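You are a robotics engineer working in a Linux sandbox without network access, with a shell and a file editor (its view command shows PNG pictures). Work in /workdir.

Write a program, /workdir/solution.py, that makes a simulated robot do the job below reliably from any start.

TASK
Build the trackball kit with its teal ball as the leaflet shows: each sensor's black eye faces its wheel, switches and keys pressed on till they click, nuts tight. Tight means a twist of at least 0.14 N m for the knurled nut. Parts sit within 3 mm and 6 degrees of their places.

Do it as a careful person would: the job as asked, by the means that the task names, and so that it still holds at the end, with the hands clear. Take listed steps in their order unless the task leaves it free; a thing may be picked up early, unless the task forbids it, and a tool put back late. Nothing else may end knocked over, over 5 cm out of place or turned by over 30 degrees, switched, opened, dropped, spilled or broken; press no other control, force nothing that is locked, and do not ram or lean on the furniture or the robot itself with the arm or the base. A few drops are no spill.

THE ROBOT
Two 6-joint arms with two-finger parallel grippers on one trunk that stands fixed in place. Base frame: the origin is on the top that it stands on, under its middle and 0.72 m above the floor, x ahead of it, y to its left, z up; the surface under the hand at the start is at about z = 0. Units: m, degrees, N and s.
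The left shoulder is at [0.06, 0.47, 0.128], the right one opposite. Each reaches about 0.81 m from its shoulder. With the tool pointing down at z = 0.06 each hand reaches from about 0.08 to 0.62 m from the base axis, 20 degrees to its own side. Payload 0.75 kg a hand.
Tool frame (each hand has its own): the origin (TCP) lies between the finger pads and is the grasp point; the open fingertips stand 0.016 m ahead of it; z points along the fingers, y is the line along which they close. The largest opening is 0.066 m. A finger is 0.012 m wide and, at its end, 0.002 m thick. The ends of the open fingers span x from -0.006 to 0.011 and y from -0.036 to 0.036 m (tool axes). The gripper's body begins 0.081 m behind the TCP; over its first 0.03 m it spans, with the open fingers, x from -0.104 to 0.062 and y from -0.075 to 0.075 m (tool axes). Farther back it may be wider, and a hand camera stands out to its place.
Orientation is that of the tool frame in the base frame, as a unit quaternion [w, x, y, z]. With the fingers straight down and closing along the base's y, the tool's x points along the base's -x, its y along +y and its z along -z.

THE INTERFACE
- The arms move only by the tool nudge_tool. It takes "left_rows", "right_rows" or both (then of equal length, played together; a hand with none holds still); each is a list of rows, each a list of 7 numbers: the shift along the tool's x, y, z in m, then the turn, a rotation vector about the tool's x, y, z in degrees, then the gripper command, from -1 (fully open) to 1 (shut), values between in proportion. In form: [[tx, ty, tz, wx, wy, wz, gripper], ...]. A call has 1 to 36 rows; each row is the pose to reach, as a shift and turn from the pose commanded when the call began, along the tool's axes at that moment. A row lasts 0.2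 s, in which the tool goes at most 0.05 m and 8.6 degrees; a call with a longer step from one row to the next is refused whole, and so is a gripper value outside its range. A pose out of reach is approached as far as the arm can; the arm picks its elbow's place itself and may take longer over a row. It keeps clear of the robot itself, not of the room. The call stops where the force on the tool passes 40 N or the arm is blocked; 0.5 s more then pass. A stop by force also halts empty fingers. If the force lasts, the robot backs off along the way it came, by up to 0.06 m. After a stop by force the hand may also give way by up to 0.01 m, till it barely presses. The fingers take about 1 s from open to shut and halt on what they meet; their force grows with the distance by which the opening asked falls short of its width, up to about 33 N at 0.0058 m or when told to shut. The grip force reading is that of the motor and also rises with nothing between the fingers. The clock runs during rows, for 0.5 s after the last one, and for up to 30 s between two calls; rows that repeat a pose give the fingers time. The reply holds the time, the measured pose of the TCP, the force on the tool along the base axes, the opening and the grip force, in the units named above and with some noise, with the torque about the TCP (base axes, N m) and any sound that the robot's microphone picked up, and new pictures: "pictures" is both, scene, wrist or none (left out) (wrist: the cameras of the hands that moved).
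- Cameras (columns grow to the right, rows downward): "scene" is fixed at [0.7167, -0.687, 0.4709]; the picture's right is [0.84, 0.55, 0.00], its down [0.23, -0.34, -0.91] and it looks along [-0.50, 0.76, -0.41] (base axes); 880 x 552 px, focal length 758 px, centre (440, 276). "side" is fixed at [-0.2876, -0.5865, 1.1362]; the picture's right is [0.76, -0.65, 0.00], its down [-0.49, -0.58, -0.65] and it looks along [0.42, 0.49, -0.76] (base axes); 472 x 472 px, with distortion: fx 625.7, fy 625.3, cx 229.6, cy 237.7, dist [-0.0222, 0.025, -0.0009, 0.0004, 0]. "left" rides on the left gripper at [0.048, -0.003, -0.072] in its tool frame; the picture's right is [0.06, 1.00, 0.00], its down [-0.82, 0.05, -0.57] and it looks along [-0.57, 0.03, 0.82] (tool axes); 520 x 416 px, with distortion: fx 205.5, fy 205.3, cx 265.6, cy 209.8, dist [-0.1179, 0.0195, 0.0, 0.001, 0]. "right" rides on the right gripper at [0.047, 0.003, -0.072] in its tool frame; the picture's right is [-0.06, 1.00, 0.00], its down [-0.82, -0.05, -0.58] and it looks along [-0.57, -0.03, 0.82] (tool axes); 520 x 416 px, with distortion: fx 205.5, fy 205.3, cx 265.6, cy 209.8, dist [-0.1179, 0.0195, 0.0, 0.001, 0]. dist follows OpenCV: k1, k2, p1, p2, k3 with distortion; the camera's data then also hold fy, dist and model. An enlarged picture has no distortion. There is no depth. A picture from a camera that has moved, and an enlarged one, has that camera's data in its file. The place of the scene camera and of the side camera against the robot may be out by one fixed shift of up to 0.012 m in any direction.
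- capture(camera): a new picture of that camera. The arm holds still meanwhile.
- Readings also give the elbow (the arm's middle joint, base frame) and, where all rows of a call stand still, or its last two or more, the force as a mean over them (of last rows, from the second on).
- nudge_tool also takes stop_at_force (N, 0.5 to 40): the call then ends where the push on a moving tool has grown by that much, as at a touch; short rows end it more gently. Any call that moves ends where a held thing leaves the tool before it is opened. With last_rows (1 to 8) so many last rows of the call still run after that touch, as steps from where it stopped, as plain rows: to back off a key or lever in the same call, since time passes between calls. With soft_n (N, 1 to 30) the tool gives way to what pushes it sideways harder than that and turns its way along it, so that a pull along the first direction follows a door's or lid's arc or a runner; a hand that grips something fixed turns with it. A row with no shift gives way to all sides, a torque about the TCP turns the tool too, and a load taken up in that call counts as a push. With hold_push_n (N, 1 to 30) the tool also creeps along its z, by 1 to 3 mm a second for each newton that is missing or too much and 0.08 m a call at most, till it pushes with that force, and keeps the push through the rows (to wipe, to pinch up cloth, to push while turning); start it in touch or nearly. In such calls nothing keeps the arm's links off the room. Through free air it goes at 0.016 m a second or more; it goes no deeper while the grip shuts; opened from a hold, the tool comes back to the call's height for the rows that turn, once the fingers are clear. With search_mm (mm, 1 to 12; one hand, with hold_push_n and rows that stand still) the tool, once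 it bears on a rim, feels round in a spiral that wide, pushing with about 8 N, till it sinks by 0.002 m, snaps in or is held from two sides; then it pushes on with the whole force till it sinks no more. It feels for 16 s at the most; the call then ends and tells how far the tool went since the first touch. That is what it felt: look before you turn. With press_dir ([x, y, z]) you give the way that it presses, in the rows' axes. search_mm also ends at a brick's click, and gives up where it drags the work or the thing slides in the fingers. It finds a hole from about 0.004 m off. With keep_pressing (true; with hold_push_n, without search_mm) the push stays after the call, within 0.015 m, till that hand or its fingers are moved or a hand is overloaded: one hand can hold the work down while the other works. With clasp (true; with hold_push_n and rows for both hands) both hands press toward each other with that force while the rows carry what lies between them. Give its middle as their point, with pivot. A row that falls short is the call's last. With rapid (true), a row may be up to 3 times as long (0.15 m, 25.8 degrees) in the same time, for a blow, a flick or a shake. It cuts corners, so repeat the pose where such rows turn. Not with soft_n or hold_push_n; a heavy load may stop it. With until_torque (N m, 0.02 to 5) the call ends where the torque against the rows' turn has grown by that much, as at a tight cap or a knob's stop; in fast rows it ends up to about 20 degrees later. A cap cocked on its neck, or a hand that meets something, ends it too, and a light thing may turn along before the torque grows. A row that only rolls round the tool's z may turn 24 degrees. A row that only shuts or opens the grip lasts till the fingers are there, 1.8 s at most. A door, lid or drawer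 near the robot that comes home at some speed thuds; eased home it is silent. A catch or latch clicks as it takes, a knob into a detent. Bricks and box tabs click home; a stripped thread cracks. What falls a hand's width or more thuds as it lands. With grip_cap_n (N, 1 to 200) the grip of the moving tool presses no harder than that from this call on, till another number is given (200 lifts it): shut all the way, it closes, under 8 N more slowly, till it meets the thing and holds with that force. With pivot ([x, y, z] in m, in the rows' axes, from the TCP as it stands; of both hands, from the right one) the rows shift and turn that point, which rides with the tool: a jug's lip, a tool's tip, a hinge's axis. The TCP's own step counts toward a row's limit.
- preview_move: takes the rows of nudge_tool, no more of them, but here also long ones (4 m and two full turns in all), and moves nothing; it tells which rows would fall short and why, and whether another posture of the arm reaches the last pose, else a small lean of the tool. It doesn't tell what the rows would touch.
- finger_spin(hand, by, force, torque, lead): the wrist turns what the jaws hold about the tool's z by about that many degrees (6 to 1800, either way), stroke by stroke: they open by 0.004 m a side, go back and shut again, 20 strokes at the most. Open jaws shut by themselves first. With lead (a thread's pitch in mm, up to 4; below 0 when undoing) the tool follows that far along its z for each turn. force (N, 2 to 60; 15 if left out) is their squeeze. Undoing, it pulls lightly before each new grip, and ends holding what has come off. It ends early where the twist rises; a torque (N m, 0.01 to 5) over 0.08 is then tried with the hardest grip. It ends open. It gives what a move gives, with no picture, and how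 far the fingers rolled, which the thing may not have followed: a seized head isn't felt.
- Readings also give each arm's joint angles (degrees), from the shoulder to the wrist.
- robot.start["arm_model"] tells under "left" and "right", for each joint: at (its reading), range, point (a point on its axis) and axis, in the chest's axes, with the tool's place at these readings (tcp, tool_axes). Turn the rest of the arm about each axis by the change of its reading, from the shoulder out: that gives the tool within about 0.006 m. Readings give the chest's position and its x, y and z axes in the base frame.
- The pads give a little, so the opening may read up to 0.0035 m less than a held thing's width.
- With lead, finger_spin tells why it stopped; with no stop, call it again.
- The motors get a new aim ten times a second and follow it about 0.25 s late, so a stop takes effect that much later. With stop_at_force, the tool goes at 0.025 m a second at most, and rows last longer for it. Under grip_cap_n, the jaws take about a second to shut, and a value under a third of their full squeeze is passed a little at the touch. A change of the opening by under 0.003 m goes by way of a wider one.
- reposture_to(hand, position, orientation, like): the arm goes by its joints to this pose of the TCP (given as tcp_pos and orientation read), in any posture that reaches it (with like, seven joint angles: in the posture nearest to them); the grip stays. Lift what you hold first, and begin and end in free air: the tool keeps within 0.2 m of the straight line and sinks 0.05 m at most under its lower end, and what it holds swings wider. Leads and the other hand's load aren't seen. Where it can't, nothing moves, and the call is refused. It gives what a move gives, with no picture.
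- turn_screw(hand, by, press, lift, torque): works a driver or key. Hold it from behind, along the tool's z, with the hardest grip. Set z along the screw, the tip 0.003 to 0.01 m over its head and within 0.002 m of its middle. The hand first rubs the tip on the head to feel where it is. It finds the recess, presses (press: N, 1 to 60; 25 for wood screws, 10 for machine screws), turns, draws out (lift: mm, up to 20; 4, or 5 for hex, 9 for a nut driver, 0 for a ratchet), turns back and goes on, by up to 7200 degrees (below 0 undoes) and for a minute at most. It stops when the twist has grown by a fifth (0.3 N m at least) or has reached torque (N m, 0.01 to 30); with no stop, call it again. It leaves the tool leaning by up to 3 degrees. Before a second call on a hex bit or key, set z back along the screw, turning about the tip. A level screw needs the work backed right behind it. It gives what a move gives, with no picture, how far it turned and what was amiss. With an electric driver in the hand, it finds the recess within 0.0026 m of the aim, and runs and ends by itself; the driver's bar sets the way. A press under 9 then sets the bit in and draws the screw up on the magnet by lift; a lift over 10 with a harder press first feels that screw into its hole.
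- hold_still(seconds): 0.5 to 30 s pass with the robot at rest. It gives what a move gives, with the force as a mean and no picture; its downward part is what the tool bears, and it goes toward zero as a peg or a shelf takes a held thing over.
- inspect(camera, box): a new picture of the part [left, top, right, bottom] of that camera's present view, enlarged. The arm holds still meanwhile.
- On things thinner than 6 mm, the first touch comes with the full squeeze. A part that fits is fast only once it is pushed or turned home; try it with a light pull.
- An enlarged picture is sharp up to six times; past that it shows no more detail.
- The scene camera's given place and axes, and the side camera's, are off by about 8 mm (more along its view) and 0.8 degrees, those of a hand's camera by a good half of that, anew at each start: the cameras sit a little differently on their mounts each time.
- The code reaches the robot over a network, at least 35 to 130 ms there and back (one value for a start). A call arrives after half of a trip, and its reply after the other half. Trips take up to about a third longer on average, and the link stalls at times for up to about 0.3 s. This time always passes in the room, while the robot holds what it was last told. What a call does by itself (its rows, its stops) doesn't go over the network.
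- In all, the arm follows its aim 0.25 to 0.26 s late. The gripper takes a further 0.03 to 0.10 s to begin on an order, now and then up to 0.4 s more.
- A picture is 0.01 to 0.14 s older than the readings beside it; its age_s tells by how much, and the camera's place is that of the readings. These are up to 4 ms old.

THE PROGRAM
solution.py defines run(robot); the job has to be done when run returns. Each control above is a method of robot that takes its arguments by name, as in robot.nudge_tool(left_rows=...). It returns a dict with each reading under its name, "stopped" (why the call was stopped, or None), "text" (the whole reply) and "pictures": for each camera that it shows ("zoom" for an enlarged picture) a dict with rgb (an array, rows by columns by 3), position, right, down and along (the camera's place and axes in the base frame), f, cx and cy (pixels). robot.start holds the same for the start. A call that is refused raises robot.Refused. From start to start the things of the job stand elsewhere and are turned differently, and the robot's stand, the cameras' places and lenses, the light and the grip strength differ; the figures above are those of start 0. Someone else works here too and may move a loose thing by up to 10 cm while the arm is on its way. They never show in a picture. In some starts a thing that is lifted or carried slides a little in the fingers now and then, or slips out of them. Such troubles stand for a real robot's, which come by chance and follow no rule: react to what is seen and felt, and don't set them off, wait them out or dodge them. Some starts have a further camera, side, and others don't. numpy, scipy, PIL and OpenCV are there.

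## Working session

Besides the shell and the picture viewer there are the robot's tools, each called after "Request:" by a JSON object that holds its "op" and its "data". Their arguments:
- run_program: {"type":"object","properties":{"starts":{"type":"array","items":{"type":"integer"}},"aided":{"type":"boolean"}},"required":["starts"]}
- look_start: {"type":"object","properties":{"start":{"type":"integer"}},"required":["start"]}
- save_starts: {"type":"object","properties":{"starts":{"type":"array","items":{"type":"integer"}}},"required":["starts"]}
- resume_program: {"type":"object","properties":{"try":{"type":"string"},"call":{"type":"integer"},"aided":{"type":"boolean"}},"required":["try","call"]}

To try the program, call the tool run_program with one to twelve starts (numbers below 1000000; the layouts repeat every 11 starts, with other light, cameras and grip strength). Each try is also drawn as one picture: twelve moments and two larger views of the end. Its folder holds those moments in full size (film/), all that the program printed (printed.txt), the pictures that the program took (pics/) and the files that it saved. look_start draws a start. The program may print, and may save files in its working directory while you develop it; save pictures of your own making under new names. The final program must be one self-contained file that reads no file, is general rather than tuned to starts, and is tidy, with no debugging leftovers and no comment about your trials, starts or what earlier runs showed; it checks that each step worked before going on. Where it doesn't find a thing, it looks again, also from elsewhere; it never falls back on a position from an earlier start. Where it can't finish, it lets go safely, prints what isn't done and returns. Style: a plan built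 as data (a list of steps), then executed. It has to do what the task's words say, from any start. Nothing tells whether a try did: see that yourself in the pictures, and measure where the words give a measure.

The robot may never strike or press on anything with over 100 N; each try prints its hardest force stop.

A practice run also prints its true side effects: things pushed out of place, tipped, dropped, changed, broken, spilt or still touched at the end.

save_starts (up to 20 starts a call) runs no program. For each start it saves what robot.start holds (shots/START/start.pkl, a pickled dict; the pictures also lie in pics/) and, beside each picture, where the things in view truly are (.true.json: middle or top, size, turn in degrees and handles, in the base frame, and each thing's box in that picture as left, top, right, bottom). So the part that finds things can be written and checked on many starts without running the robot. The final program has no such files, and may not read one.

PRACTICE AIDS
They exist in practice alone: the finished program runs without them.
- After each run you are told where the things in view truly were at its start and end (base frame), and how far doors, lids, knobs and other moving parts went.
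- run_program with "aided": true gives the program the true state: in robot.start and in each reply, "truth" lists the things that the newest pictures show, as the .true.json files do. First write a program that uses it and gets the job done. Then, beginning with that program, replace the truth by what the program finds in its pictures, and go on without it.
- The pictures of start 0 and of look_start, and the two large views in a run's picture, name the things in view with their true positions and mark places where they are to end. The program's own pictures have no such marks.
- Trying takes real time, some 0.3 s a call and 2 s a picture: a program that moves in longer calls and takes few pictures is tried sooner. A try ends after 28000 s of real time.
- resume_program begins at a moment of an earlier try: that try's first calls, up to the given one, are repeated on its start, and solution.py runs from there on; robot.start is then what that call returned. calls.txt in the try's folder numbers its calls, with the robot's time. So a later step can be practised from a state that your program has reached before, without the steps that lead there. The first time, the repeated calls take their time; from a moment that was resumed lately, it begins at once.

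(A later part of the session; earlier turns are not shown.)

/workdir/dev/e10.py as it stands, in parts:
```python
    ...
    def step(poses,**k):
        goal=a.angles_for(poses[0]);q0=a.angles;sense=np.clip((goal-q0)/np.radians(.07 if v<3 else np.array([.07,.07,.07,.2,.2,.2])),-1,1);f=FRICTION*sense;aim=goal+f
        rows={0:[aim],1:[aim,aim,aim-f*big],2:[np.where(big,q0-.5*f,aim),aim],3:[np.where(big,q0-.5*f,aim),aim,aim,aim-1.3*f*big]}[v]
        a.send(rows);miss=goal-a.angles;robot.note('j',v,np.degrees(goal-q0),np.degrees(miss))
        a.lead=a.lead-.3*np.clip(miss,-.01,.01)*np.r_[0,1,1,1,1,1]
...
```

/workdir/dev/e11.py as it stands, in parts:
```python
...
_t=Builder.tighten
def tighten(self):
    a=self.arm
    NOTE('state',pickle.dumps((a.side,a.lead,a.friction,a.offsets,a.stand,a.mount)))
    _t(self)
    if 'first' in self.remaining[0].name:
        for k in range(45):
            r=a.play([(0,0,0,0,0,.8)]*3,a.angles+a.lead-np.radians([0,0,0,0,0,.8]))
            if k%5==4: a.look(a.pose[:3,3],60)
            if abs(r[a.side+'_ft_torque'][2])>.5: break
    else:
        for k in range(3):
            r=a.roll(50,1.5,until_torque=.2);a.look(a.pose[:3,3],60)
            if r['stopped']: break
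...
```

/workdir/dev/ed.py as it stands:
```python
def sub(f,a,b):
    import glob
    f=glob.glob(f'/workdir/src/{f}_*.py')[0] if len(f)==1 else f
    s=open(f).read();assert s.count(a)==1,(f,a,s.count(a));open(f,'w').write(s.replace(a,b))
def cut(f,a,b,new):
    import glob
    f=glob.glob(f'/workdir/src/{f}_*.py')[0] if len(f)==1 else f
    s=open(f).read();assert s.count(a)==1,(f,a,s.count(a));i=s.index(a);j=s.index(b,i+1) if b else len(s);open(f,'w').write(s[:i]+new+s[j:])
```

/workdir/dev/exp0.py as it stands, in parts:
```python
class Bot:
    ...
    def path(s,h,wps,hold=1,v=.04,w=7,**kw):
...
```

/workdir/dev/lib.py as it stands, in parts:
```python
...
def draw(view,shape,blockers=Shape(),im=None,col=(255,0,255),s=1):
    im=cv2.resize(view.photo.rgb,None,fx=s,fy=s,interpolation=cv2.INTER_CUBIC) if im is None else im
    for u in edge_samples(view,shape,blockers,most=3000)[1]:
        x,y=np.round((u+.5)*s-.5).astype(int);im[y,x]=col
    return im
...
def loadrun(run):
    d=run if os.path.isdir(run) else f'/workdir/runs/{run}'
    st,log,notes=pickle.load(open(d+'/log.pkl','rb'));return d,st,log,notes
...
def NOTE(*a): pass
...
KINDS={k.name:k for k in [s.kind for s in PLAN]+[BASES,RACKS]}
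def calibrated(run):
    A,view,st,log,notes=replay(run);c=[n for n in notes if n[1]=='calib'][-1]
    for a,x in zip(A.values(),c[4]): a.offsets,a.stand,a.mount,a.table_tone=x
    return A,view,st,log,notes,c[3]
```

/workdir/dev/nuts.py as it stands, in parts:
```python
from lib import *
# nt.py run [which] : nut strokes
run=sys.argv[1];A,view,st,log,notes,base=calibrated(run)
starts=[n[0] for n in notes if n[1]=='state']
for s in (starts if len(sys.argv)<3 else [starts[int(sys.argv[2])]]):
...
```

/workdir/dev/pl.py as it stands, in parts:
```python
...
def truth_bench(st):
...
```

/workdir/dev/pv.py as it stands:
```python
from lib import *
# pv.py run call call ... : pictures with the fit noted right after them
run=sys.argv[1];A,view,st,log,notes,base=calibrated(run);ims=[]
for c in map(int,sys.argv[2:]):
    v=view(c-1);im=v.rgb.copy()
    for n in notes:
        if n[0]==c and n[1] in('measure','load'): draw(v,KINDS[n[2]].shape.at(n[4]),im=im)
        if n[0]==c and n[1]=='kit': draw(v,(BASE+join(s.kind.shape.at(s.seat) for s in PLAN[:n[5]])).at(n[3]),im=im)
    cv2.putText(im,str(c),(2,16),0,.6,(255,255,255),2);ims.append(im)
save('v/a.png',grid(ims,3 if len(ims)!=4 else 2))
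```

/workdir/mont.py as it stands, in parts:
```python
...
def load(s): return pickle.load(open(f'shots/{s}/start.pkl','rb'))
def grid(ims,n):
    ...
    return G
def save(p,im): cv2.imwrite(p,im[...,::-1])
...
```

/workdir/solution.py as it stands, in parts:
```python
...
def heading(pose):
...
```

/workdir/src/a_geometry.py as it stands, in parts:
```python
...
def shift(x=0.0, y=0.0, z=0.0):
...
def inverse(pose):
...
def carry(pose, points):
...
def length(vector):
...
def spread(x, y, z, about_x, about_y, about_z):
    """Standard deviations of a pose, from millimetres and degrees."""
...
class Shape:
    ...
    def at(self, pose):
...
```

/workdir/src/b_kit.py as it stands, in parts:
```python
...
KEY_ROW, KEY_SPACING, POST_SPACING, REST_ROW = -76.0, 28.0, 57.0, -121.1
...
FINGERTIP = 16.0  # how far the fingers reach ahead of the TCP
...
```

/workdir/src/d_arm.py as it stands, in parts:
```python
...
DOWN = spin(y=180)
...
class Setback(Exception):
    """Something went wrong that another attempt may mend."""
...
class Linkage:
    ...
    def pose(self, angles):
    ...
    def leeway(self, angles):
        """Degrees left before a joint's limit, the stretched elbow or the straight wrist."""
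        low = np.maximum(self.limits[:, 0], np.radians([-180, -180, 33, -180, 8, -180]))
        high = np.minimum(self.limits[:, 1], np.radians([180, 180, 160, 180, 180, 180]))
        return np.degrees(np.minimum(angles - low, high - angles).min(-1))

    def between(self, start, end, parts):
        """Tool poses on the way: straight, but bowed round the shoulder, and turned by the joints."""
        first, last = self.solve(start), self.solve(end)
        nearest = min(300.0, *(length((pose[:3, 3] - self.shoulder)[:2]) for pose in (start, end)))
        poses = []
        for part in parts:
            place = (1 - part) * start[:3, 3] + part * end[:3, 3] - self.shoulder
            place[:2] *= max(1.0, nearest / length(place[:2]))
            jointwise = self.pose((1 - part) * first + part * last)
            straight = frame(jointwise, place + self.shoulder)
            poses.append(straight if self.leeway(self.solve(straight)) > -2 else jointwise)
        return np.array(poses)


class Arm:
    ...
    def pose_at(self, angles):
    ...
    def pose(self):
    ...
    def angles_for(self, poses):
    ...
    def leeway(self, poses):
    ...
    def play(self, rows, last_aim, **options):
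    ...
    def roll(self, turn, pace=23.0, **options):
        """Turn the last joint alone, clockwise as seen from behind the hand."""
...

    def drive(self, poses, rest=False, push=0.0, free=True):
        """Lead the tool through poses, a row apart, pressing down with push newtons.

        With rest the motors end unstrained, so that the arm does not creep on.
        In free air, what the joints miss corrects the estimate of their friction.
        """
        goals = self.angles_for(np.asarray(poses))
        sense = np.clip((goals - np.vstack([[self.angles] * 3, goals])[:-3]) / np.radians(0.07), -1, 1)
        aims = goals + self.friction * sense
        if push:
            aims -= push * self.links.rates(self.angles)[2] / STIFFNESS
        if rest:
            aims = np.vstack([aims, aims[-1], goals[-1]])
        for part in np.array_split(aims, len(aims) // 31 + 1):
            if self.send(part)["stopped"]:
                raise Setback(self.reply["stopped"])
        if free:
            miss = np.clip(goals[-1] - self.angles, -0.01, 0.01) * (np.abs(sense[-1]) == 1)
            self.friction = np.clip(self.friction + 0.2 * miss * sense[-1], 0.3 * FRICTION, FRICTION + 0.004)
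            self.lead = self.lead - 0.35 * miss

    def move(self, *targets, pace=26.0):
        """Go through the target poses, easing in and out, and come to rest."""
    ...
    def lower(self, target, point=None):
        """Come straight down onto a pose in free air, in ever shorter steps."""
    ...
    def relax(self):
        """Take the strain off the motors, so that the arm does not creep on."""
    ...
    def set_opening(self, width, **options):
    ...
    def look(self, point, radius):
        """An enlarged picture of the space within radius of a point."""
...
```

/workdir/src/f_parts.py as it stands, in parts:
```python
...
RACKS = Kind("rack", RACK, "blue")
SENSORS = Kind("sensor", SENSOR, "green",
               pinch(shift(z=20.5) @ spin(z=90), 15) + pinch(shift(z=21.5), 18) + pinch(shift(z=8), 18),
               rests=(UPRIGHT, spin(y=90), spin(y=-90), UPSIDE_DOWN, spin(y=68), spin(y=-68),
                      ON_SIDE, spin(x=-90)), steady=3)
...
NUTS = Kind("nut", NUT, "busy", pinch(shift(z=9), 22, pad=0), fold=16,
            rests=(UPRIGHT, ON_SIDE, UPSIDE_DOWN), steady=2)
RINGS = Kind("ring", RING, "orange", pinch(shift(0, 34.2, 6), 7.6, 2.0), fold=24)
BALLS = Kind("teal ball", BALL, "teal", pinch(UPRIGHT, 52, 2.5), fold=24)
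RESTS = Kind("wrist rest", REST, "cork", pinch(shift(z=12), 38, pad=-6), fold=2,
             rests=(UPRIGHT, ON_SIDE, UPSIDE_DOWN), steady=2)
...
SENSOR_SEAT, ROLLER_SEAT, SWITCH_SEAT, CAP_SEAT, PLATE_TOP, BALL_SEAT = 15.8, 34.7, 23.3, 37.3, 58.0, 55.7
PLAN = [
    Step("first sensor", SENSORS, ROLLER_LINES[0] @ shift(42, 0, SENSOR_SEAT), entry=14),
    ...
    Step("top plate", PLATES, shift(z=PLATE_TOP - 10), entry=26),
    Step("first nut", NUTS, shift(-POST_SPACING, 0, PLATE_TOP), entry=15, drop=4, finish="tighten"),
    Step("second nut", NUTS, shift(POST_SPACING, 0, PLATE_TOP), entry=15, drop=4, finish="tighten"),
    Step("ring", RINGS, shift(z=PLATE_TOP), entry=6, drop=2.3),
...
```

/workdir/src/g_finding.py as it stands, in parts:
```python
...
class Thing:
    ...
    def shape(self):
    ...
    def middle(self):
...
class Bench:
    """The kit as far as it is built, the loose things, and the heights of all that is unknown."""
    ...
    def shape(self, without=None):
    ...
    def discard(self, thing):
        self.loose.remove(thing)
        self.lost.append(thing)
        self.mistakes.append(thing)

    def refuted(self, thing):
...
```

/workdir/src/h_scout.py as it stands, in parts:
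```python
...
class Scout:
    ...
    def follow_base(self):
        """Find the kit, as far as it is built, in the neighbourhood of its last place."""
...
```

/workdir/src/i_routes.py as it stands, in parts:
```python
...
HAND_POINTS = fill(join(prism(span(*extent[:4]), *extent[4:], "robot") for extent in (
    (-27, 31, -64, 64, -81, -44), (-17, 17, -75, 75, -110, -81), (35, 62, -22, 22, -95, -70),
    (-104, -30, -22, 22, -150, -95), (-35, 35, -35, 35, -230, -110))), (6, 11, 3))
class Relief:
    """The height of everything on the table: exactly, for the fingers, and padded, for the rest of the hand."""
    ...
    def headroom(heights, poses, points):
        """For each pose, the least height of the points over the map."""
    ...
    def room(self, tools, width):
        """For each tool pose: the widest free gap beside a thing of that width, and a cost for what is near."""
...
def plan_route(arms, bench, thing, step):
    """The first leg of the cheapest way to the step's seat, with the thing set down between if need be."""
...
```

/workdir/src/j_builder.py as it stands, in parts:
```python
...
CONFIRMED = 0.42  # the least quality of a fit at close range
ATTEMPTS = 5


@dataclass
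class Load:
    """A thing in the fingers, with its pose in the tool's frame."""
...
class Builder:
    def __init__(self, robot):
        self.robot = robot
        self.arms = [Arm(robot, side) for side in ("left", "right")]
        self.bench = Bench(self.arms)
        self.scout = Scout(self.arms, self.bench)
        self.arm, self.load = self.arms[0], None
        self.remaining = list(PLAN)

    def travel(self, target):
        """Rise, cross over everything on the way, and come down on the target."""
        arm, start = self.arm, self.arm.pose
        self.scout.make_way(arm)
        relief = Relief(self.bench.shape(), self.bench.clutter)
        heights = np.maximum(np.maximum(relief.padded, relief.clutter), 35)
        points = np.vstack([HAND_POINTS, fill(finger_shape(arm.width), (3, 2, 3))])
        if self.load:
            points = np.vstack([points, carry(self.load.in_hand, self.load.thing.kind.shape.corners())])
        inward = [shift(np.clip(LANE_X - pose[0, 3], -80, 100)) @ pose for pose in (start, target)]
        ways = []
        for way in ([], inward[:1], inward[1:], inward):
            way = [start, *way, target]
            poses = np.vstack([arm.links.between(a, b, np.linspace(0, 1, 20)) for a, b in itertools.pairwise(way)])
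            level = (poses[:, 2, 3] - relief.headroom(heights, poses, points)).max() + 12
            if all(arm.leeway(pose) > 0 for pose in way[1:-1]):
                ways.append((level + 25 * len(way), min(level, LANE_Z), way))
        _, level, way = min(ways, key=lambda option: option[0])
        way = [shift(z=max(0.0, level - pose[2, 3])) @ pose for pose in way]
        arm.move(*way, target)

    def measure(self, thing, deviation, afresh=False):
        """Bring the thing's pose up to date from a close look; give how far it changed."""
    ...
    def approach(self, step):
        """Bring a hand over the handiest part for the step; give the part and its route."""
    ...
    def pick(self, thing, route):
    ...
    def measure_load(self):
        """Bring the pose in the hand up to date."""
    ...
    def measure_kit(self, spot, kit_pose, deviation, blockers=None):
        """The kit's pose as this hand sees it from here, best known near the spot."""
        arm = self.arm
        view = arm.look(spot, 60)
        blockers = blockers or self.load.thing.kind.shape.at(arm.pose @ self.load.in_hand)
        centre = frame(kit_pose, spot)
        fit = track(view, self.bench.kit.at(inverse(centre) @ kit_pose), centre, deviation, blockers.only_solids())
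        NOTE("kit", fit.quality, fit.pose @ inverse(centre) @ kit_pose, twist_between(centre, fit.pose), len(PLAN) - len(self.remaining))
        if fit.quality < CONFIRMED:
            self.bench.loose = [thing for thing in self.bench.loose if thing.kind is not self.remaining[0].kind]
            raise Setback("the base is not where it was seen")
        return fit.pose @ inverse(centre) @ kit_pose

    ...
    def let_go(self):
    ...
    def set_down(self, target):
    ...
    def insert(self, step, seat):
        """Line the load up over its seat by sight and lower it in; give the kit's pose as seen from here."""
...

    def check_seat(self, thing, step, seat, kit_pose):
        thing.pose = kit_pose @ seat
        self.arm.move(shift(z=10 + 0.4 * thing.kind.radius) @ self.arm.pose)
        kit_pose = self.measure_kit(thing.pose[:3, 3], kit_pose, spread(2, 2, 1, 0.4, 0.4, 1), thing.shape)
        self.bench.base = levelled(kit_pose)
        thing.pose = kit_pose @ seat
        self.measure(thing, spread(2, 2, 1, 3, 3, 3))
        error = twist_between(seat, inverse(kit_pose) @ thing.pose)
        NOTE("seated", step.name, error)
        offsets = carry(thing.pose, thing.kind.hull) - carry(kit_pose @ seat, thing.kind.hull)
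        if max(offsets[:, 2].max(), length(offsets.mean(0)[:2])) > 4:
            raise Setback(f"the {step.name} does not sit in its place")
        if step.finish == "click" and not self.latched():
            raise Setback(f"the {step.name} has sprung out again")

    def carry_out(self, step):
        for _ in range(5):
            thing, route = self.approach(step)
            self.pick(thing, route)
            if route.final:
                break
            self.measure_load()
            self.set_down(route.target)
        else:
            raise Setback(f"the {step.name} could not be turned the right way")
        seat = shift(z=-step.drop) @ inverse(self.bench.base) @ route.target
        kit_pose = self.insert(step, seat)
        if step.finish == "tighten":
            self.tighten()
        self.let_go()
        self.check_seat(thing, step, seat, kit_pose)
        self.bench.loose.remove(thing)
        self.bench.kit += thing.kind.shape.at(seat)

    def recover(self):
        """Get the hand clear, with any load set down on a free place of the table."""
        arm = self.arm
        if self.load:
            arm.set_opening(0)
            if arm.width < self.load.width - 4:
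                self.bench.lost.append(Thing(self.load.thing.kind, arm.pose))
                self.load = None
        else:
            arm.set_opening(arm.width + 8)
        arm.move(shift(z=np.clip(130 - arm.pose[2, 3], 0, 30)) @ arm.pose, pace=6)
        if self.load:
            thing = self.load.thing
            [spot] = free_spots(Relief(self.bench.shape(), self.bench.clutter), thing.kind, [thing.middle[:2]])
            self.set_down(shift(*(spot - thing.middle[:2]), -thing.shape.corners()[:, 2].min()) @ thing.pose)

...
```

```bash
cd /workdir/dev; for r in 019_start101 019_start104; do python nuts.py $r 2>&1 | grep -v "roll 0.8" | grep -v "roll -" | head -24 | cut -c1-150; cat ../runs/$r/printed.txt; done
```

```text
--- 019_start101 203
205 l roll 156.7 -> -134.1 [ 1.8 -0.8  2.4] F [1.5, -1.9, -0.8] Tz 0.08 w 19.7 11.6  
   truth [(73.0, 144)] [([342.0, -12.0], -93.0)]
212 l roll 270.0 -> -134.8 [ 3.7 -1.6  3.4] F [-0.9, 2.4, -1.7] Tz 0.16 w 19.9 9.4  
   truth [(70.0, -123)] [([342.0, -12.0], -93.0)]
219 l roll 270.0 -> -134.4 [ 4.2 -2.3  6.2] F [0.5, 0.6, -3.0] Tz 0.13 w 20.1 8.8  
   truth [(69.0, -31)] [([342.0, -13.0], -93.0)]
226 l roll 270.3 -> 90.9 [-8.3 -9.7  8.7] F [-1.2, 2.7, 0.4] Tz -0.11 w 7.2 0.1  stopped in row 4 (left hand): the held thing left the tool; the comma
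   truth [(69.0, -38)] [([342.0, -13.0], -93.0)]
   truth [(69.0, -83)] [([342.0, -13.0], -93.0)]
   truth [(69.0, -83)] [([342.0, -13.0], -93.0)]
   truth [(69.0, -82)] [([342.0, -13.0], -93.0)]
   truth [(69.0, -82)] [([342.0, -13.0], -93.0)]
   truth [(69.0, -82)] [([342.0, -13.0], -93.0)]
   truth [(69.0, -82)] [([342.0, -13.0], -93.0)]
   truth [(69.0, -82)] [([342.0, -13.0], -93.0)]
   truth [(69.0, -82)] [([342.0, -13.0], -93.0)]
   truth [(69.0, -82)] [([342.0, -13.0], -93.0)]
   truth [] [([342.0, -13.0], -93.0)]
--- 019_start101 356
358 r roll 155.1 -> -134.5 [-2.2  2.6  0.2] F [2.0, 3.3, -3.9] Tz 0.12 w 19.9 11.8  
   truth [(70.0, -145)] [([342.0, -17.0], -95.0)]
365 r roll 270.2 -> -134.3 [-1.7  1.  -0.6] F [0.4, 3.1, -1.1] Tz 0.08 w 20.2 9.3  
   truth [(69.0, -53)] [([342.0, -17.0], -95.0)]
second nut: the base is not where it was seen
second nut: the base is not where it was seen
recover stopped in row 6 (right hand): the held thing left the tool; the commanded pose is now the measured one
second nut: no hand can get hold of the nut
--- 019_start104 204
206 l roll 145.2 -> -134.3 [-3.   1.3  0. ] F [-0.6, -0.8, 5.3] Tz 0.12 w 20.0 11.1  
   truth [(70.0, 58)] [([342.0, -16.0], -91.0)]
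213 l roll 269.9 -> -133.9 [-3.3  2.7  1. ] F [0.4, -1.7, 4.0] Tz 0.15 w 19.9 9.6  
   truth [(69.0, 149)] [([342.0, -15.0], -90.0)]
220 l roll 270.3 -> -134.5 [-2.7  3.   1.6] F [-3.5, 2.6, -1.9] Tz 0.12 w 19.7 8.9  
   truth [(69.0, -121)] [([342.0, -14.0], -90.0)]
227 l roll 270.2 -> -134.3 [-2.8  3.1  1.1] F [-2.1, 1.8, 0.2] Tz 0.12 w 19.7 9.3  
   truth [(68.0, -31)] [([342.0, -14.0], -90.0)]
234 l roll 270.0 -> -134.4 [-2.7  3.   1.6] F [0.7, -1.7, 1.2] Tz 0.12 w 19.8 9.3  
   truth [(68.0, 59)] [([342.0, -14.0], -90.0)]
241 l roll 270.3 -> -134.1 [-2.7  3.1  1.5] F [-0.2, -0.6, 1.0] Tz 0.12 w 20.0 9.8  
   truth [(67.0, 149)] [([342.0, -14.0], -90.0)]
248 l roll 270.0 -> -134.0 [-2.5  3.5  2.2] F [-0.6, -0.2, 0.3] Tz 0.07 w 19.9 9.2  
   truth [(66.0, -120)] [([342.0, -14.0], -90.0)]
255 l roll 269.8 -> 134.2 [0.  4.4 5.2] F [-1.3, 1.4, 0.6] Tz -0.08 w 0.0 19.2  stopped in row 1 (left hand): the held thing left the tool; the comman
   truth [(66.0, -122)] [([342.0, -14.0], -90.0)]
   truth [(66.0, -119)] [([342.0, -14.0], -90.0)]
   truth [(66.0, -119)] [([342.0, -14.0], -90.0)]
   truth [(66.0, -119)] [([342.0, -14.0], -90.0)]
   truth [(66.0, -119)] [([342.0, -14.0], -90.0)]
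   truth [(66.0, -119)] [([342.0, -14.0], -90.0)]
   truth [(66.0, -119)] [([342.0, -14.0], -90.0)]
   truth [(66.0, -119)] [([342.0, -14.0], -90.0)]
second nut: no hand can get hold of the nut
second nut: no hand can get hold of the nut
second nut: no hand can get hold of the nut
```

```bash
cd /workdir/dev; python - <<'E'
from ed import *
cut('j','    def tighten(self):','    def check_seat','''    def round_nut(self, nut):
        """The hand upright over the nut, with its present roll and the fingertips low on the knurl."""
        arm = self.arm
        angles = arm.angles_for(shift(*nut.pose[:3, 3]) @ DOWN @ shift(z=-FINGERTIP - 3))
        return arm.pose_at(np.r_[angles[:5], arm.angles[5]])

    def wrench(self, friction):
        """Turn the held nut on by degrees, until it resists amply or the fingers slip; give the greatest twist."""
        arm, start, twists = self.arm, self.arm.pose, [0.0]
        while (len(twists) < 12 and max(twists) < AMPLE_TWIST and arm.width > NUT_WIDTH - 2
               and length((arm.pose - start)[:2, 3]) < 2):
            twists.append(arm.inch() - friction)
        NOTE("info", "wrench", 100 * friction, 100 * np.array(twists), "w", arm.width, (arm.pose - start)[:3, 3])
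        return max(twists)

    def tighten(self, nut):
        """Screw the nut down stroke by stroke, lining the hand up by sight for each."""
        arm = self.arm
        arm.set_opening(NUT_WIDTH + 14)
        self.travel(shift(z=22) @ self.round_nut(nut))
        friction = np.mean([arm.inch() for _ in range(5)][1:])
        self.measure(nut, spread(3, 3, 2, 0.5, 0.5, 5))
        arm.lower(self.round_nut(nut))
        for _ in range(24):
            arm.roll(np.degrees(arm.angles[5]) - STROKE)
            self.measure(nut, spread(2, 2, 1.5, 0.5, 0.5, 5))
            arm.drive([self.round_nut(nut)], rest=True)
            arm.set_opening(0)
            NOTE("info", "stroke", carry(inverse(arm.pose), nut.pose[:3, 3]), "w", arm.width)
            if abs(arm.width - NUT_WIDTH) > 2:
                raise Setback("the fingers did not close on the nut")
            arm.drive([arm.pose], push=2, free=False)
            resisted = arm.roll(np.degrees(arm.angles[5]) + STROKE, pace=11, until_torque=0.1)["stopped"]
            NOTE("info", "to", np.degrees(arm.angles[5]), carry(inverse(arm.pose), nut.pose[:3, 3]), "w", arm.width)
            twist = self.wrench(friction) if resisted else 0.0
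            arm.relax()
            arm.set_opening(NUT_WIDTH + 14)
            arm.drive([self.round_nut(nut)], rest=True)
            if twist > TIGHT_TWIST:
                arm.move(shift(z=20) @ arm.pose, pace=6)
                return
        raise Setback("the nut does not get tight")

''')
sub('j','''ATTEMPTS = 5
''','''ATTEMPTS = 5
NUT_WIDTH = 20.0
STROKE = 130.0  # a nut is turned from this angle of the wrist on one side to the same on the other
TIGHT_TWIST, AMPLE_TWIST = 0.19, 0.27  # N m; a tight nut takes 0.14, the rest allows for the reading's noise
''')
sub('d','''    def drive(self''','''    def inch(self):
        """Roll on by a few degrees; give the twist that the wrist then works against."""
        self.play([(0, 0, 0, 0, 0, 3)] * 4, self.angles + self.lead - np.radians([0, 0, 0, 0, 0, 3]))
        return -np.dot(self.reply[self.side + "_ft_torque"], self.pose[:3, 2])

    def drive(self''')
sub('f','''shift(-POST_SPACING, 0, PLATE_TOP), entry=15, drop=4,''','''shift(-POST_SPACING, 0, PLATE_TOP + THREAD), entry=11,''')
sub('f','''shift(POST_SPACING, 0, PLATE_TOP), entry=15, drop=4,''','''shift(POST_SPACING, 0, PLATE_TOP + THREAD), entry=11,''')
sub('f','''PLAN = [''','''THREAD = 4.3  # how far a nut is screwed down from where it first rests on its post
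PLAN = [''')
sub('g','''        self.loose.remove(thing)
        self.lost.append(thing)
        self.mistakes.append(thing)
''','''        if thing in self.loose:
            self.loose.remove(thing)
            self.lost.append(thing)
            self.mistakes.append(thing)
''')
sub('j','''        view = arm.look(spot, 60)
''','''        view = arm.look(spot, max(60, self.remaining[0].kind.radius + 20))
''')
sub('j','''            self.bench.loose = [thing for thing in self.bench.loose if thing.kind is not self.remaining[0].kind]
''','')
sub('j','''        self.remaining = list(PLAN)
''','''        self.remaining = list(PLAN)
        self.seat = None  # of the present step's part, once it sits there
''')
cut('j','    def carry_out','    def recover','''    def place(self, step):
        """Bring a part to the step's seat; give the seat as the part came to be turned in it."""
        for _ in range(5):
            thing, route = self.approach(step)
            self.pick(thing, route)
            if route.final:
                seat = shift(z=-step.drop) @ inverse(self.bench.base) @ route.target
                kit_pose = self.insert(step, seat)
                self.let_go()
                self.check_seat(thing, step, seat, kit_pose)
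                self.bench.loose.remove(thing)
                return seat
            self.measure_load()
            self.set_down(route.target)
        raise Setback(f"the {step.name} could not be turned the right way")

    def carry_out(self, step):
        seat = self.seat = self.place(step) if self.seat is None else self.seat
        if step.finish == "tighten":
            nut, seat = Thing(step.kind, self.bench.base @ seat), shift(z=-THREAD) @ seat
            self.tighten(nut)
            self.check_seat(nut, step, seat, self.bench.base)
        self.bench.kit += step.kind.shape.at(seat)
        self.seat = None

''')
sub('j','''        if self.load:
            thing = self.load.thing
            [spot]''','''        self.scout.follow_base()
        if self.load:
            thing = self.load.thing
            [spot]''')
E
python pl.py 100 101 102 103 104 105 106 107 108 109 110
```

```text
--- 100 | sensor l46 t45/45 w18 >[ 200. -143.] 3.6s r24 t45/45 w18 >[ 200. -143.] 3.6s r3 w18 | sensor r4 w18 | roller l6 | roller l4 g7/4 | idler l4 | board r3 | switch r3 | switch l3 | key l2 | plate l3 | nut l3 | nut l14 >[136.   0.] 1.2s r2 | ring l3 | ball r5 | rest r10 t15/15 
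--- 101 | sensor l11 t15/15 w18 | sensor l3 w18 | roller l9 t0/15 | roller l4 g7/4 | idler l5 | board r2 | switch r3 | switch r2 | key r3 | plate l3 | nut l2 | nut r3 | ring l3 | ball r3 | rest r10 t15/15 
--- 102 | sensor r3 w18 | sensor l2 w18 | roller l4 | roller l4 g7/4 | idler l4 | board r2 | switch r2 | switch l3 | key r3 | plate l3 | nut l2 | nut r7 | ring l3 | ball r4 | rest r11 t15/15 
--- 103 | sensor l4 w18 | sensor l2 w18 | roller l3 | roller l4 g7/4 | idler l2 | board l2 | switch l4 | switch r6 | key r13 t15/15 | plate l2 | nut l2 | nut l4 | ring l3 | ball r13 >[143. -19.] 0.8s l2 | rest r11 t15/15 
--- 104 | sensor l12 t15/15 w18 | sensor l11 t15/15 w18 | roller l9 t0/15 | roller l4 g7/4 | idler l6 | board r3 | switch l2 | switch r4 | key l2 | plate l4 | nut l3 | nut l14 >[126.   0.] 1.2s r2 | ring l4 | ball r3 | rest r9 t15/15 
--- 105 | sensor l3 g7/4 w15 | sensor l3 w18 | roller l2 | roller l3 g7/4 | idler l3 | board r2 | switch r2 | switch r20 t30/30 >[ 360. -194.] 1.2s r2 | key l10 t15/15 | plate l3 | nut l2 | nut l6 | ring l2 | ball r4 | rest r9 t15/15 
--- 106 | sensor r4 w18 | sensor l2 w18 | roller l9 t0/15 | roller l4 g7/4 | idler l6 | board r3 | switch r4 | switch r2 | key r5 | plate l3 | nut l6 | nut l18 t15/15 >[162.   0.] 1.2s r3 | ring l4 | ball r10 t15/15 | rest r11 t15/15 
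--- 107 | sensor l15 w15 >[130.  44.] 3.5s r3 w18 | sensor l3 w18 | roller l10 t0/15 | roller l4 g7/4 | idler l10 t15/15 | board r2 | switch r10 t15/15 | switch r2 | key r2 | plate l4 | nut l2 | nut l13 >[135.   0.] 1.3s r2 | ring l3 | ball r3 | rest r10 t15/15 
--- 108 | sensor l4 w18 | sensor l3 w18 | roller l4 | roller l5 g7/4 | idler l3 | board l5 | switch l2 | switch l2 | key l2 | plate l2 | nut linf g0/0 | nut l3 | ring l2 | ball r10 t15/15 | rest r21 >[157.  69.] 0.8s l9 t15/15 
--- 109 | sensor l14 w18 >[145. -21.] 3.6s r2 w18 | sensor l4 w18 | roller l10 t0/15 | roller l5 g7/4 | idler l10 t15/15 | board r3 | switch l2 | switch r2 | key r2 | plate l5 | nut l3 | nut r19 t30/30 >[ 354. -216.] 1.3s r2 | ring l3 | ball r3 | rest r10 t15/15 
--- 110 | sensor r5 g7/4 w18 | sensor l5 w18 | roller l4 | roller l4 g7/4 | idler l3 | board r3 | switch l2 | switch r2 | key l2 | plate l2 | nut l3 | nut l13 >[119.   0.] 1.2s r3 | ring l2 | ball r9 t15/15 | rest r11 t15/15 
```

```bash
cd /workdir/dev; cat > why.py <<'E'
from pl import *
def why(arms,b,th):
    k=th.kind;rel=Relief(b.shape(),b.clutter);tools=(th.pose@k.symmetries[:,None]@k.grips);W=np.broadcast_to(k.widths,tools.shape[:2]).ravel();tools=tools.reshape(-1,4,4)
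    lean=np.degrees(np.arccos(np.clip(-tools[:,2,2],-1,1)));ok=(lean<50)&(abs(tools[:,2,1])<.3);tools,lean,W=tools[ok],lean[ok],W[ok]
    print(k.name,th.middle.round(),len(tools),'near',[(t.kind.name,round(length(t.middle-th.middle))) for t in b.loose if t is not th and length(t.middle-th.middle)<90])
    hand=rel.headroom(rel.padded,tools,HAND_POINTS)>0
    g=np.zeros(len(tools))
    for w in np.unique(W): g[W==w]=rel.room(tools[W==w],w)[0]
    for a in arms:
        lw=np.minimum(a.leeway(tools),a.leeway(shift(z=45)@tools))
        for L in np.unique(lean.round()): m=lean.round()==L;print(' ',a.side,L,'n',m.sum(),'reach',(lw[m]>3).sum(),'max %.0f'%lw[m].max(),'hand',hand[m].sum(),'fingers',(g[m]>0).sum(),'all',((lw>3)&(g>0))[m].sum())
if __name__=='__main__':
    arms,b=truth_bench(loadrun('011_start108')[1]);b.loose=[t for t in b.loose if t.kind in(NUTS,RINGS,BALLS,RESTS,RACKS)]
    for t in b.loose:
        if t.kind is NUTS: why(arms,b,t)
    for st in PLAN[:11]: b.kit+=st.kind.shape.at(st.seat)
    for st in PLAN[11:13]:
        seat=b.base@st.seat;print(seat[:3,3],[a.leeway(seat@DOWN@shift(z=-16)) for a in arms],[np.degrees(a.angles_for(seat@DOWN@shift(z=-61))) for a in arms])
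E
python why.py
```

```text
nut [118. 351.   8.] 224 near []
  left 0.0 n 32 reach 0 max -0 hand 0 fingers 0 all 0
  left 15.0 n 64 reach 26 max 9 hand 8 fingers 6 all 6
  left 30.0 n 64 reach 28 max 17 hand 22 fingers 18 all 14
  left 45.0 n 64 reach 30 max 25 hand 10 fingers 8 all 6
  right 0.0 n 32 reach 0 max -22 hand 0 fingers 0 all 0
  right 15.0 n 64 reach 0 max -22 hand 8 fingers 6 all 0
  right 30.0 n 64 reach 0 max -22 hand 22 fingers 18 all 0
  right 45.0 n 64 reach 0 max -22 hand 10 fingers 8 all 0
nut [309. 505.   8.] 224 near []
  left 0.0 n 32 reach 30 max 21 hand 32 fingers 32 all 30
  left 15.0 n 64 reach 60 max 32 hand 64 fingers 64 all 60
  left 30.0 n 64 reach 50 max 42 hand 62 fingers 62 all 50
  left 45.0 n 64 reach 46 max 38 hand 50 fingers 50 all 44
  right 0.0 n 32 reach 0 max -22 hand 32 fingers 32 all 0
  right 15.0 n 64 reach 0 max -22 hand 64 fingers 64 all 0
  right 30.0 n 64 reach 0 max -22 hand 62 fingers 62 all 0
  right 45.0 n 64 reach 0 max -22 hand 50 fingers 50 all 0
[408.62  27.64  62.3 ] [np.float64(9.894858014680175), np.float64(-21.77744866580563)] [array([  51.76,   49.45,   31.89,    0.  ,   98.67, -132.24]), array([-54.99,  60.98,  11.22,  -0.  , 107.8 , 121.01])]
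[294.9   35.59  62.3 ] [np.float64(39.35622402691734), np.float64(13.499509704584415)] [array([  61.6 ,   28.75,   68.8 ,   -0.  ,   82.45, -122.4 ]), array([-65.08,  46.77,  36.93,  -0.  ,  96.3 , 110.92])]
```

```bash
cd /workdir; grep -n "low = np.maximum" runs/01[5-9]_start101/solution.py; python - <<'E'
import sys;sys.path.insert(0,'dev')
from pl import *
for s in range(100,111):
    arms,b=truth_bench(loadrun(f'011_start{s}')[1])
    print(s,b.base[:2,3],round(heading(b.base)),[a.links.shoulder for a in arms],[max(round(np.degrees(a.angles_for(b.base@st.seat@DOWN@shift(z=-19-h))[2])) for a in arms) for st in PLAN[11:13] for h in (0,45)])
import glob
print([os.path.basename(d) for d in glob.glob('shots/*')])
E
```

```text
runs/015_start101/solution.py:559:        low = np.maximum(self.limits[:, 0], np.radians([-180, -180, 20, -180, 8, -180]))
runs/016_start101/solution.py:560:        low = np.maximum(self.limits[:, 0], np.radians([-180, -180, 20, -180, 8, -180]))
runs/017_start101/solution.py:560:        low = np.maximum(self.limits[:, 0], np.radians([-180, -180, 20, -180, 8, -180]))
runs/018_start101/solution.py:569:        low = np.maximum(self.limits[:, 0], np.radians([-180, -180, 20, -180, 8, -180]))
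runs/019_start101/solution.py:576:        low = np.maximum(self.limits[:, 0], np.radians([-180, -180, 33, -180, 8, -180]))
100 [351.5   0. ] -90 [array([ 60., 470., 128.]), array([  60., -470.,  128.])] [70, 64, 70, 64]
101 [341.44 -11.43] -93 [array([ 60., 470., 128.]), array([  60., -470.,  128.])] [68, 62, 76, 70]
102 [329.49  -1.81] -91 [array([ 60., 470., 128.]), array([  60., -470.,  128.])] [74, 68, 75, 69]
103 [357.5  80. ] -90 [array([ 60., 470., 128.]), array([  60., -470.,  128.])] [89, 84, 57, 50]
104 [341.5 -15. ] -90 [array([ 60., 470., 128.]), array([  60., -470.,  128.])] [67, 61, 76, 71]
105 [304.19  11.49] 1 [array([ 60., 470., 128.]), array([  60., -470.,  128.])] [73, 67, 52, 43]
106 [377.47   8.62] -88 [array([ 60., 470., 128.]), array([  60., -470.,  128.])] [67, 61, 61, 54]
107 [351.44 -17.57] -87 [array([ 60., 470., 128.]), array([  60., -470.,  128.])] [65, 59, 74, 69]
108 [351.76  31.61] 176 [array([ 60., 470., 128.]), array([  60., -470.,  128.])] [42, 31, 74, 68]
109 [357.5 -20. ] -90 [array([ 60., 470., 128.]), array([  60., -470.,  128.])] [62, 55, 74, 69]
110 [331.49  37.81] -89 [array([ 60., 470., 128.]), array([  60., -470.,  128.])] [84, 79, 61, 55]
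['3', '23', '8', '5', '17', '26', '27', '21', '9', '2', '11', '25', '13', '6', '14', '19', '29', '30', '24', '7', '0', '22', '20', '10', '18', '15', '12', '16', '4', '1', '28']
```

```bash
cd /workdir/dev; python - <<'E'
from ed import *
cut('d','''        """Degrees left before''','    def between','''        """Degrees left before a joint's limit, the straight wrist or, counting half, the stretched elbow."""
        low = np.maximum(self.limits[:, 0], np.radians([-180, -180, 22, -180, 8, -180]))
        high = np.minimum(self.limits[:, 1], np.radians([180, 180, 160, 180, 180, 180]))
        return np.degrees(np.minimum((angles - low) * [1, 1, 0.5, 1, 1, 1], high - angles).min(-1))

''')
E
python pl.py 108 100; cat ../runs/018_start100/printed.txt; python lg.py 018_start100 sensor route,measure,shut,setback,load,seated; python - <<'E'
from lib import *
for s in range(100,111):
    st=loadrun(f'011_start{s}')[1]
    print(s,[(t['name'][:9],np.round(np.array(t['centre'])*1e3).astype(int).tolist(),t['tilt']) for t in st['truth'] if t['tilt']>3 and 'ball' not in t['name']])
E
```

```text
--- 108 | sensor l4 w18 | sensor l3 w18 | roller l5 | roller l5 g7/4 | idler l3 | board l5 | switch l2 | switch l3 | key l3 | plate l3 | nut l21 t15/15 >[388. 245.] 1.2s l6 | nut l3 | ring l3 | ball r10 t15/15 | rest r21 >[164. -33.] 0.9s l10 t15/15 
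--- 100 | sensor l47 t45/45 w18 >[ 200. -143.] 3.6s r24 t45/45 w18 >[ 200. -143.] 3.6s r3 w18 | sensor r4 w18 | roller l5 | roller l4 g7/4 | idler l4 | board r3 | switch r3 | switch l3 | key l3 | plate l4 | nut l3 | nut l15 >[136.   0.] 1.3s r3 | ring l3 | ball r5 | rest r10 t15/15 
second sensor: the sensor is not where it was seen
second sensor: the sensor is not where it was seen
second sensor: no hand can get hold of the sensor

== first sensor right c2 w18 g7.0 7.0  @169; meas 0.78 z0.2 [0.5 0.4 0.2 1.9 0.1 -0.2] @174; meas 0.81 z0.2 [-0.3 0.2 -0.0 0.2 0.1 0.1] @176; meas 0.82 z0.1 [0.4 -0.1 -0.1 0.1 -0.1 -0.2] @182; shut 16.8; load 0.75 [0.9 -0.7 -0.3 1.2 1.6 0.4] @189; load 0.77 [-0.6 -0.3 0.1 0.4 -1.2 0.2] @194; load 0.70 [-0.5 -0.2 0.2 0.3 -0.9 0.1] @207; meas 0.72 z16.2 [-0.2 0.3 -0.4 0.3 -0.4 -0.3] @213; SEATED [-0.3 -0.2 -0.3 0.4 0.3 -0.3]; 
== second sensor left c44 w18 g7.0 7.0 RELAY 153.0 95.0 @213; meas 0.53 z27.5 [0.3 0.5 -1.6 0.4 0.6 0.1] @219; meas 0.51 z27.9 [-0.1 -0.3 0.4 -0.0 -0.0 0.0] @221; meas 0.45 z28.8 [0.3 -0.3 1.0 -0.0 -0.1 0.0] @226; shut 17.0; load 0.78 [-1.1 0.0 0.2 -0.4 0.3 -0.3] @231; 
== second sensor left c23 w18 g7.0 7.0 RELAY 153.0 95.0 @242; meas 0.45 z6.4 [1.8 -0.3 -1.5 0.3 1.2 -0.3] @246; meas 0.40 z7.3 [-0.4 0.1 0.9 0.0 -0.2 -0.1] @248; SETBACK the sensor is not where it was seen @248; 
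== second sensor left c23 w18 g7.0 7.0 RELAY 152.0 96.0 @382; meas 0.46 z6.5 [0.8 -0.2 -1.2 0.1 1.6 -0.2] @385; meas 0.41 z7.0 [-0.5 -0.1 0.5 0.0 -0.2 -0.0] @387; SETBACK the sensor is not where it was seen @387; SETBACK no hand can get hold of the sensor @514; 
100 [('wheel sen', [485, 217, 15], 180)]
101 []
102 []
103 []
104 []
105 []
106 []
107 []
108 []
109 []
110 []
```

```bash
cd /workdir/dev; python - <<'E'
from why import *
A,view,st,log,notes,base=calibrated('018_start100')
arms=list(A.values())
for n in notes:
    if n[1]=='loose' and 300<n[0]<520:
        print(n[0],[(a,round(l,2),p[:3,3].round().tolist(),p[2,:3].round(1).tolist()) for a,l,p in n[2] if a in('sensor','nut')])
        b=Bench(arms);b.base=base;b.loose=[Thing(KINDS[a],p) for a,l,p in n[2]]
        th=[t for t in b.loose if t.kind is SENSORS][0];why(arms,b,th);print(plan_route(arms,b,th,PLAN[1]).cost)
E
python pv.py 018_start100 219 246 248 385 387
```

```text
382 [('sensor', 0.61, [155.0, 95.0, 8.0], [-1.0, 0.0, -0.0]), ('nut', 0.7, [132.0, 234.0, 0.0], [0.0, -0.0, 1.0]), ('nut', 0.66, [98.0, -35.0, 0.0], [-0.0, -0.0, 1.0])]
sensor [141.  95.   8.] 28 near [('red key', 89)]
  left 0.0 n 4 reach 4 max 43 hand 4 fingers 4 all 4
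  left 15.0 n 8 reach 8 max 44 hand 8 fingers 8 all 8
  left 30.0 n 8 reach 8 max 45 hand 8 fingers 8 all 8
  left 45.0 n 8 reach 8 max 45 hand 6 fingers 6 all 6
  right 0.0 n 4 reach 4 max 9 hand 4 fingers 4 all 4
  right 15.0 n 8 reach 8 max 11 hand 8 fingers 8 all 8
  right 30.0 n 8 reach 4 max 13 hand 8 fingers 8 all 4
  right 45.0 n 8 reach 4 max 13 hand 6 fingers 6 all 4
23.751789319437094
514 [('nut', 0.7, [133.0, 234.0, 0.0], [0.0, -0.0, 1.0]), ('nut', 0.69, [98.0, -35.0, 0.0], [0.0, -0.0, 1.0]), ('sensor', 0.68, [394.0, -180.0, 0.0], [0.0, -0.0, 1.0])]
sensor [ 394. -180.   15.] 42 near [('yellow key', 90), ('teal ball', 22)]
  left 0.0 n 6 reach 0 max -5 hand 6 fingers 0 all 0
  left 15.0 n 12 reach 0 max -5 hand 10 fingers 0 all 0
  left 30.0 n 12 reach 0 max -5 hand 8 fingers 0 all 0
  left 45.0 n 12 reach 1 max 8 hand 6 fingers 0 all 0
  right 0.0 n 6 reach 6 max 34 hand 6 fingers 0 all 0
  right 15.0 n 12 reach 12 max 36 hand 10 fingers 0 all 0
  right 30.0 n 12 reach 12 max 37 hand 8 fingers 0 all 0
  right 45.0 n 12 reach 8 max 38 hand 6 fingers 0 all 0
inf
```

View /workdir/dev/v/a.png

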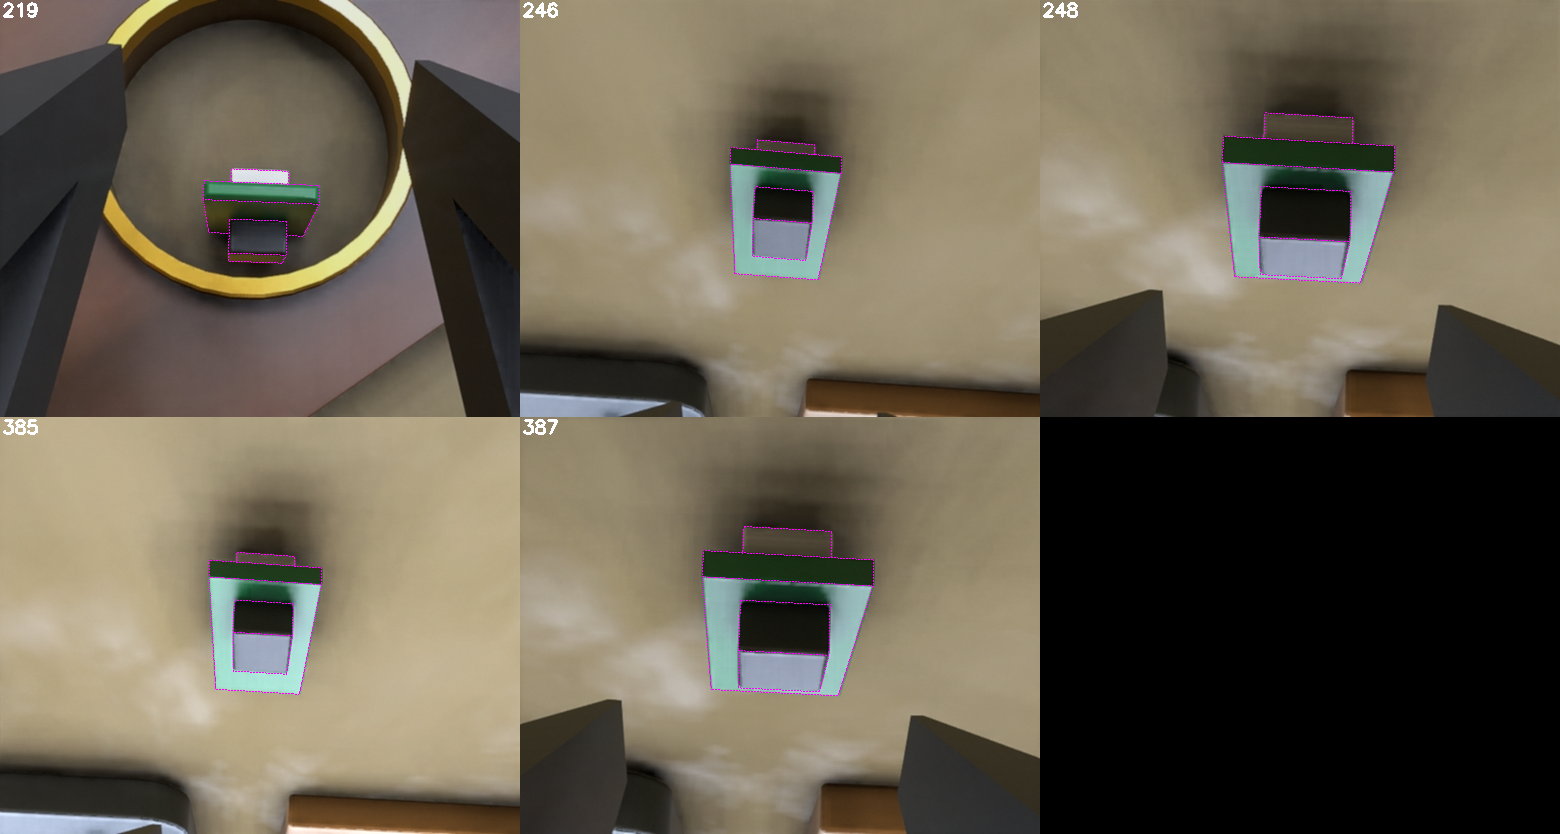

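```bash
cd /workdir/dev; python - <<'E'
from lib import *
A,view,st,log,notes,base=calibrated('018_start100')
print([(t['name'],np.round(np.array(t['centre'])*1e3).tolist()) for t in st['truth'] if t['name'] in('wheel sensor','resin ball')])
ims=[]
for n in notes:
    if n[1]=='lead' and 390<n[0]<520 and length(n[2][:2]-[394,-180])<50:
        print(n[2],n[3],[(a,round(l,2)) for a,l,p in n[4]]);v=view(n[5]);a,l,p=max(n[4],key=lambda x:x[1]);ims.append(draw(v,KINDS[a].shape.at(p)))
save('v/a.png',grid(ims,3))
E
```

```text
[('wheel sensor', [485.0, 217.0, 15.0]), ('wheel sensor', [304.0, -205.0, 15.0]), ('resin ball', [406.0, -171.0, 33.0])]
[ 425.74 -177.71   12.  ] 34.344112396240234 [('sensor', 0.05), ('switch board', 0.01)]
[ 427.37 -179.42   12.  ] 31.967994689941406 [('teal ball', 0.83)]
[ 443. -186.   12.] 25.30204200744629 [('sensor', 0.08), ('nut', 0.3)]
[ 394.  -169.5   12. ] 22.578411102294922 [('sensor', 0.31), ('nut', 0.35)]
[ 435.76 -184.24   12.  ] 29.22393798828125 [('sensor', 0.12)]
[ 396.  -169.5   12. ] 23.669370651245117 [('sensor', 0.68)]
```

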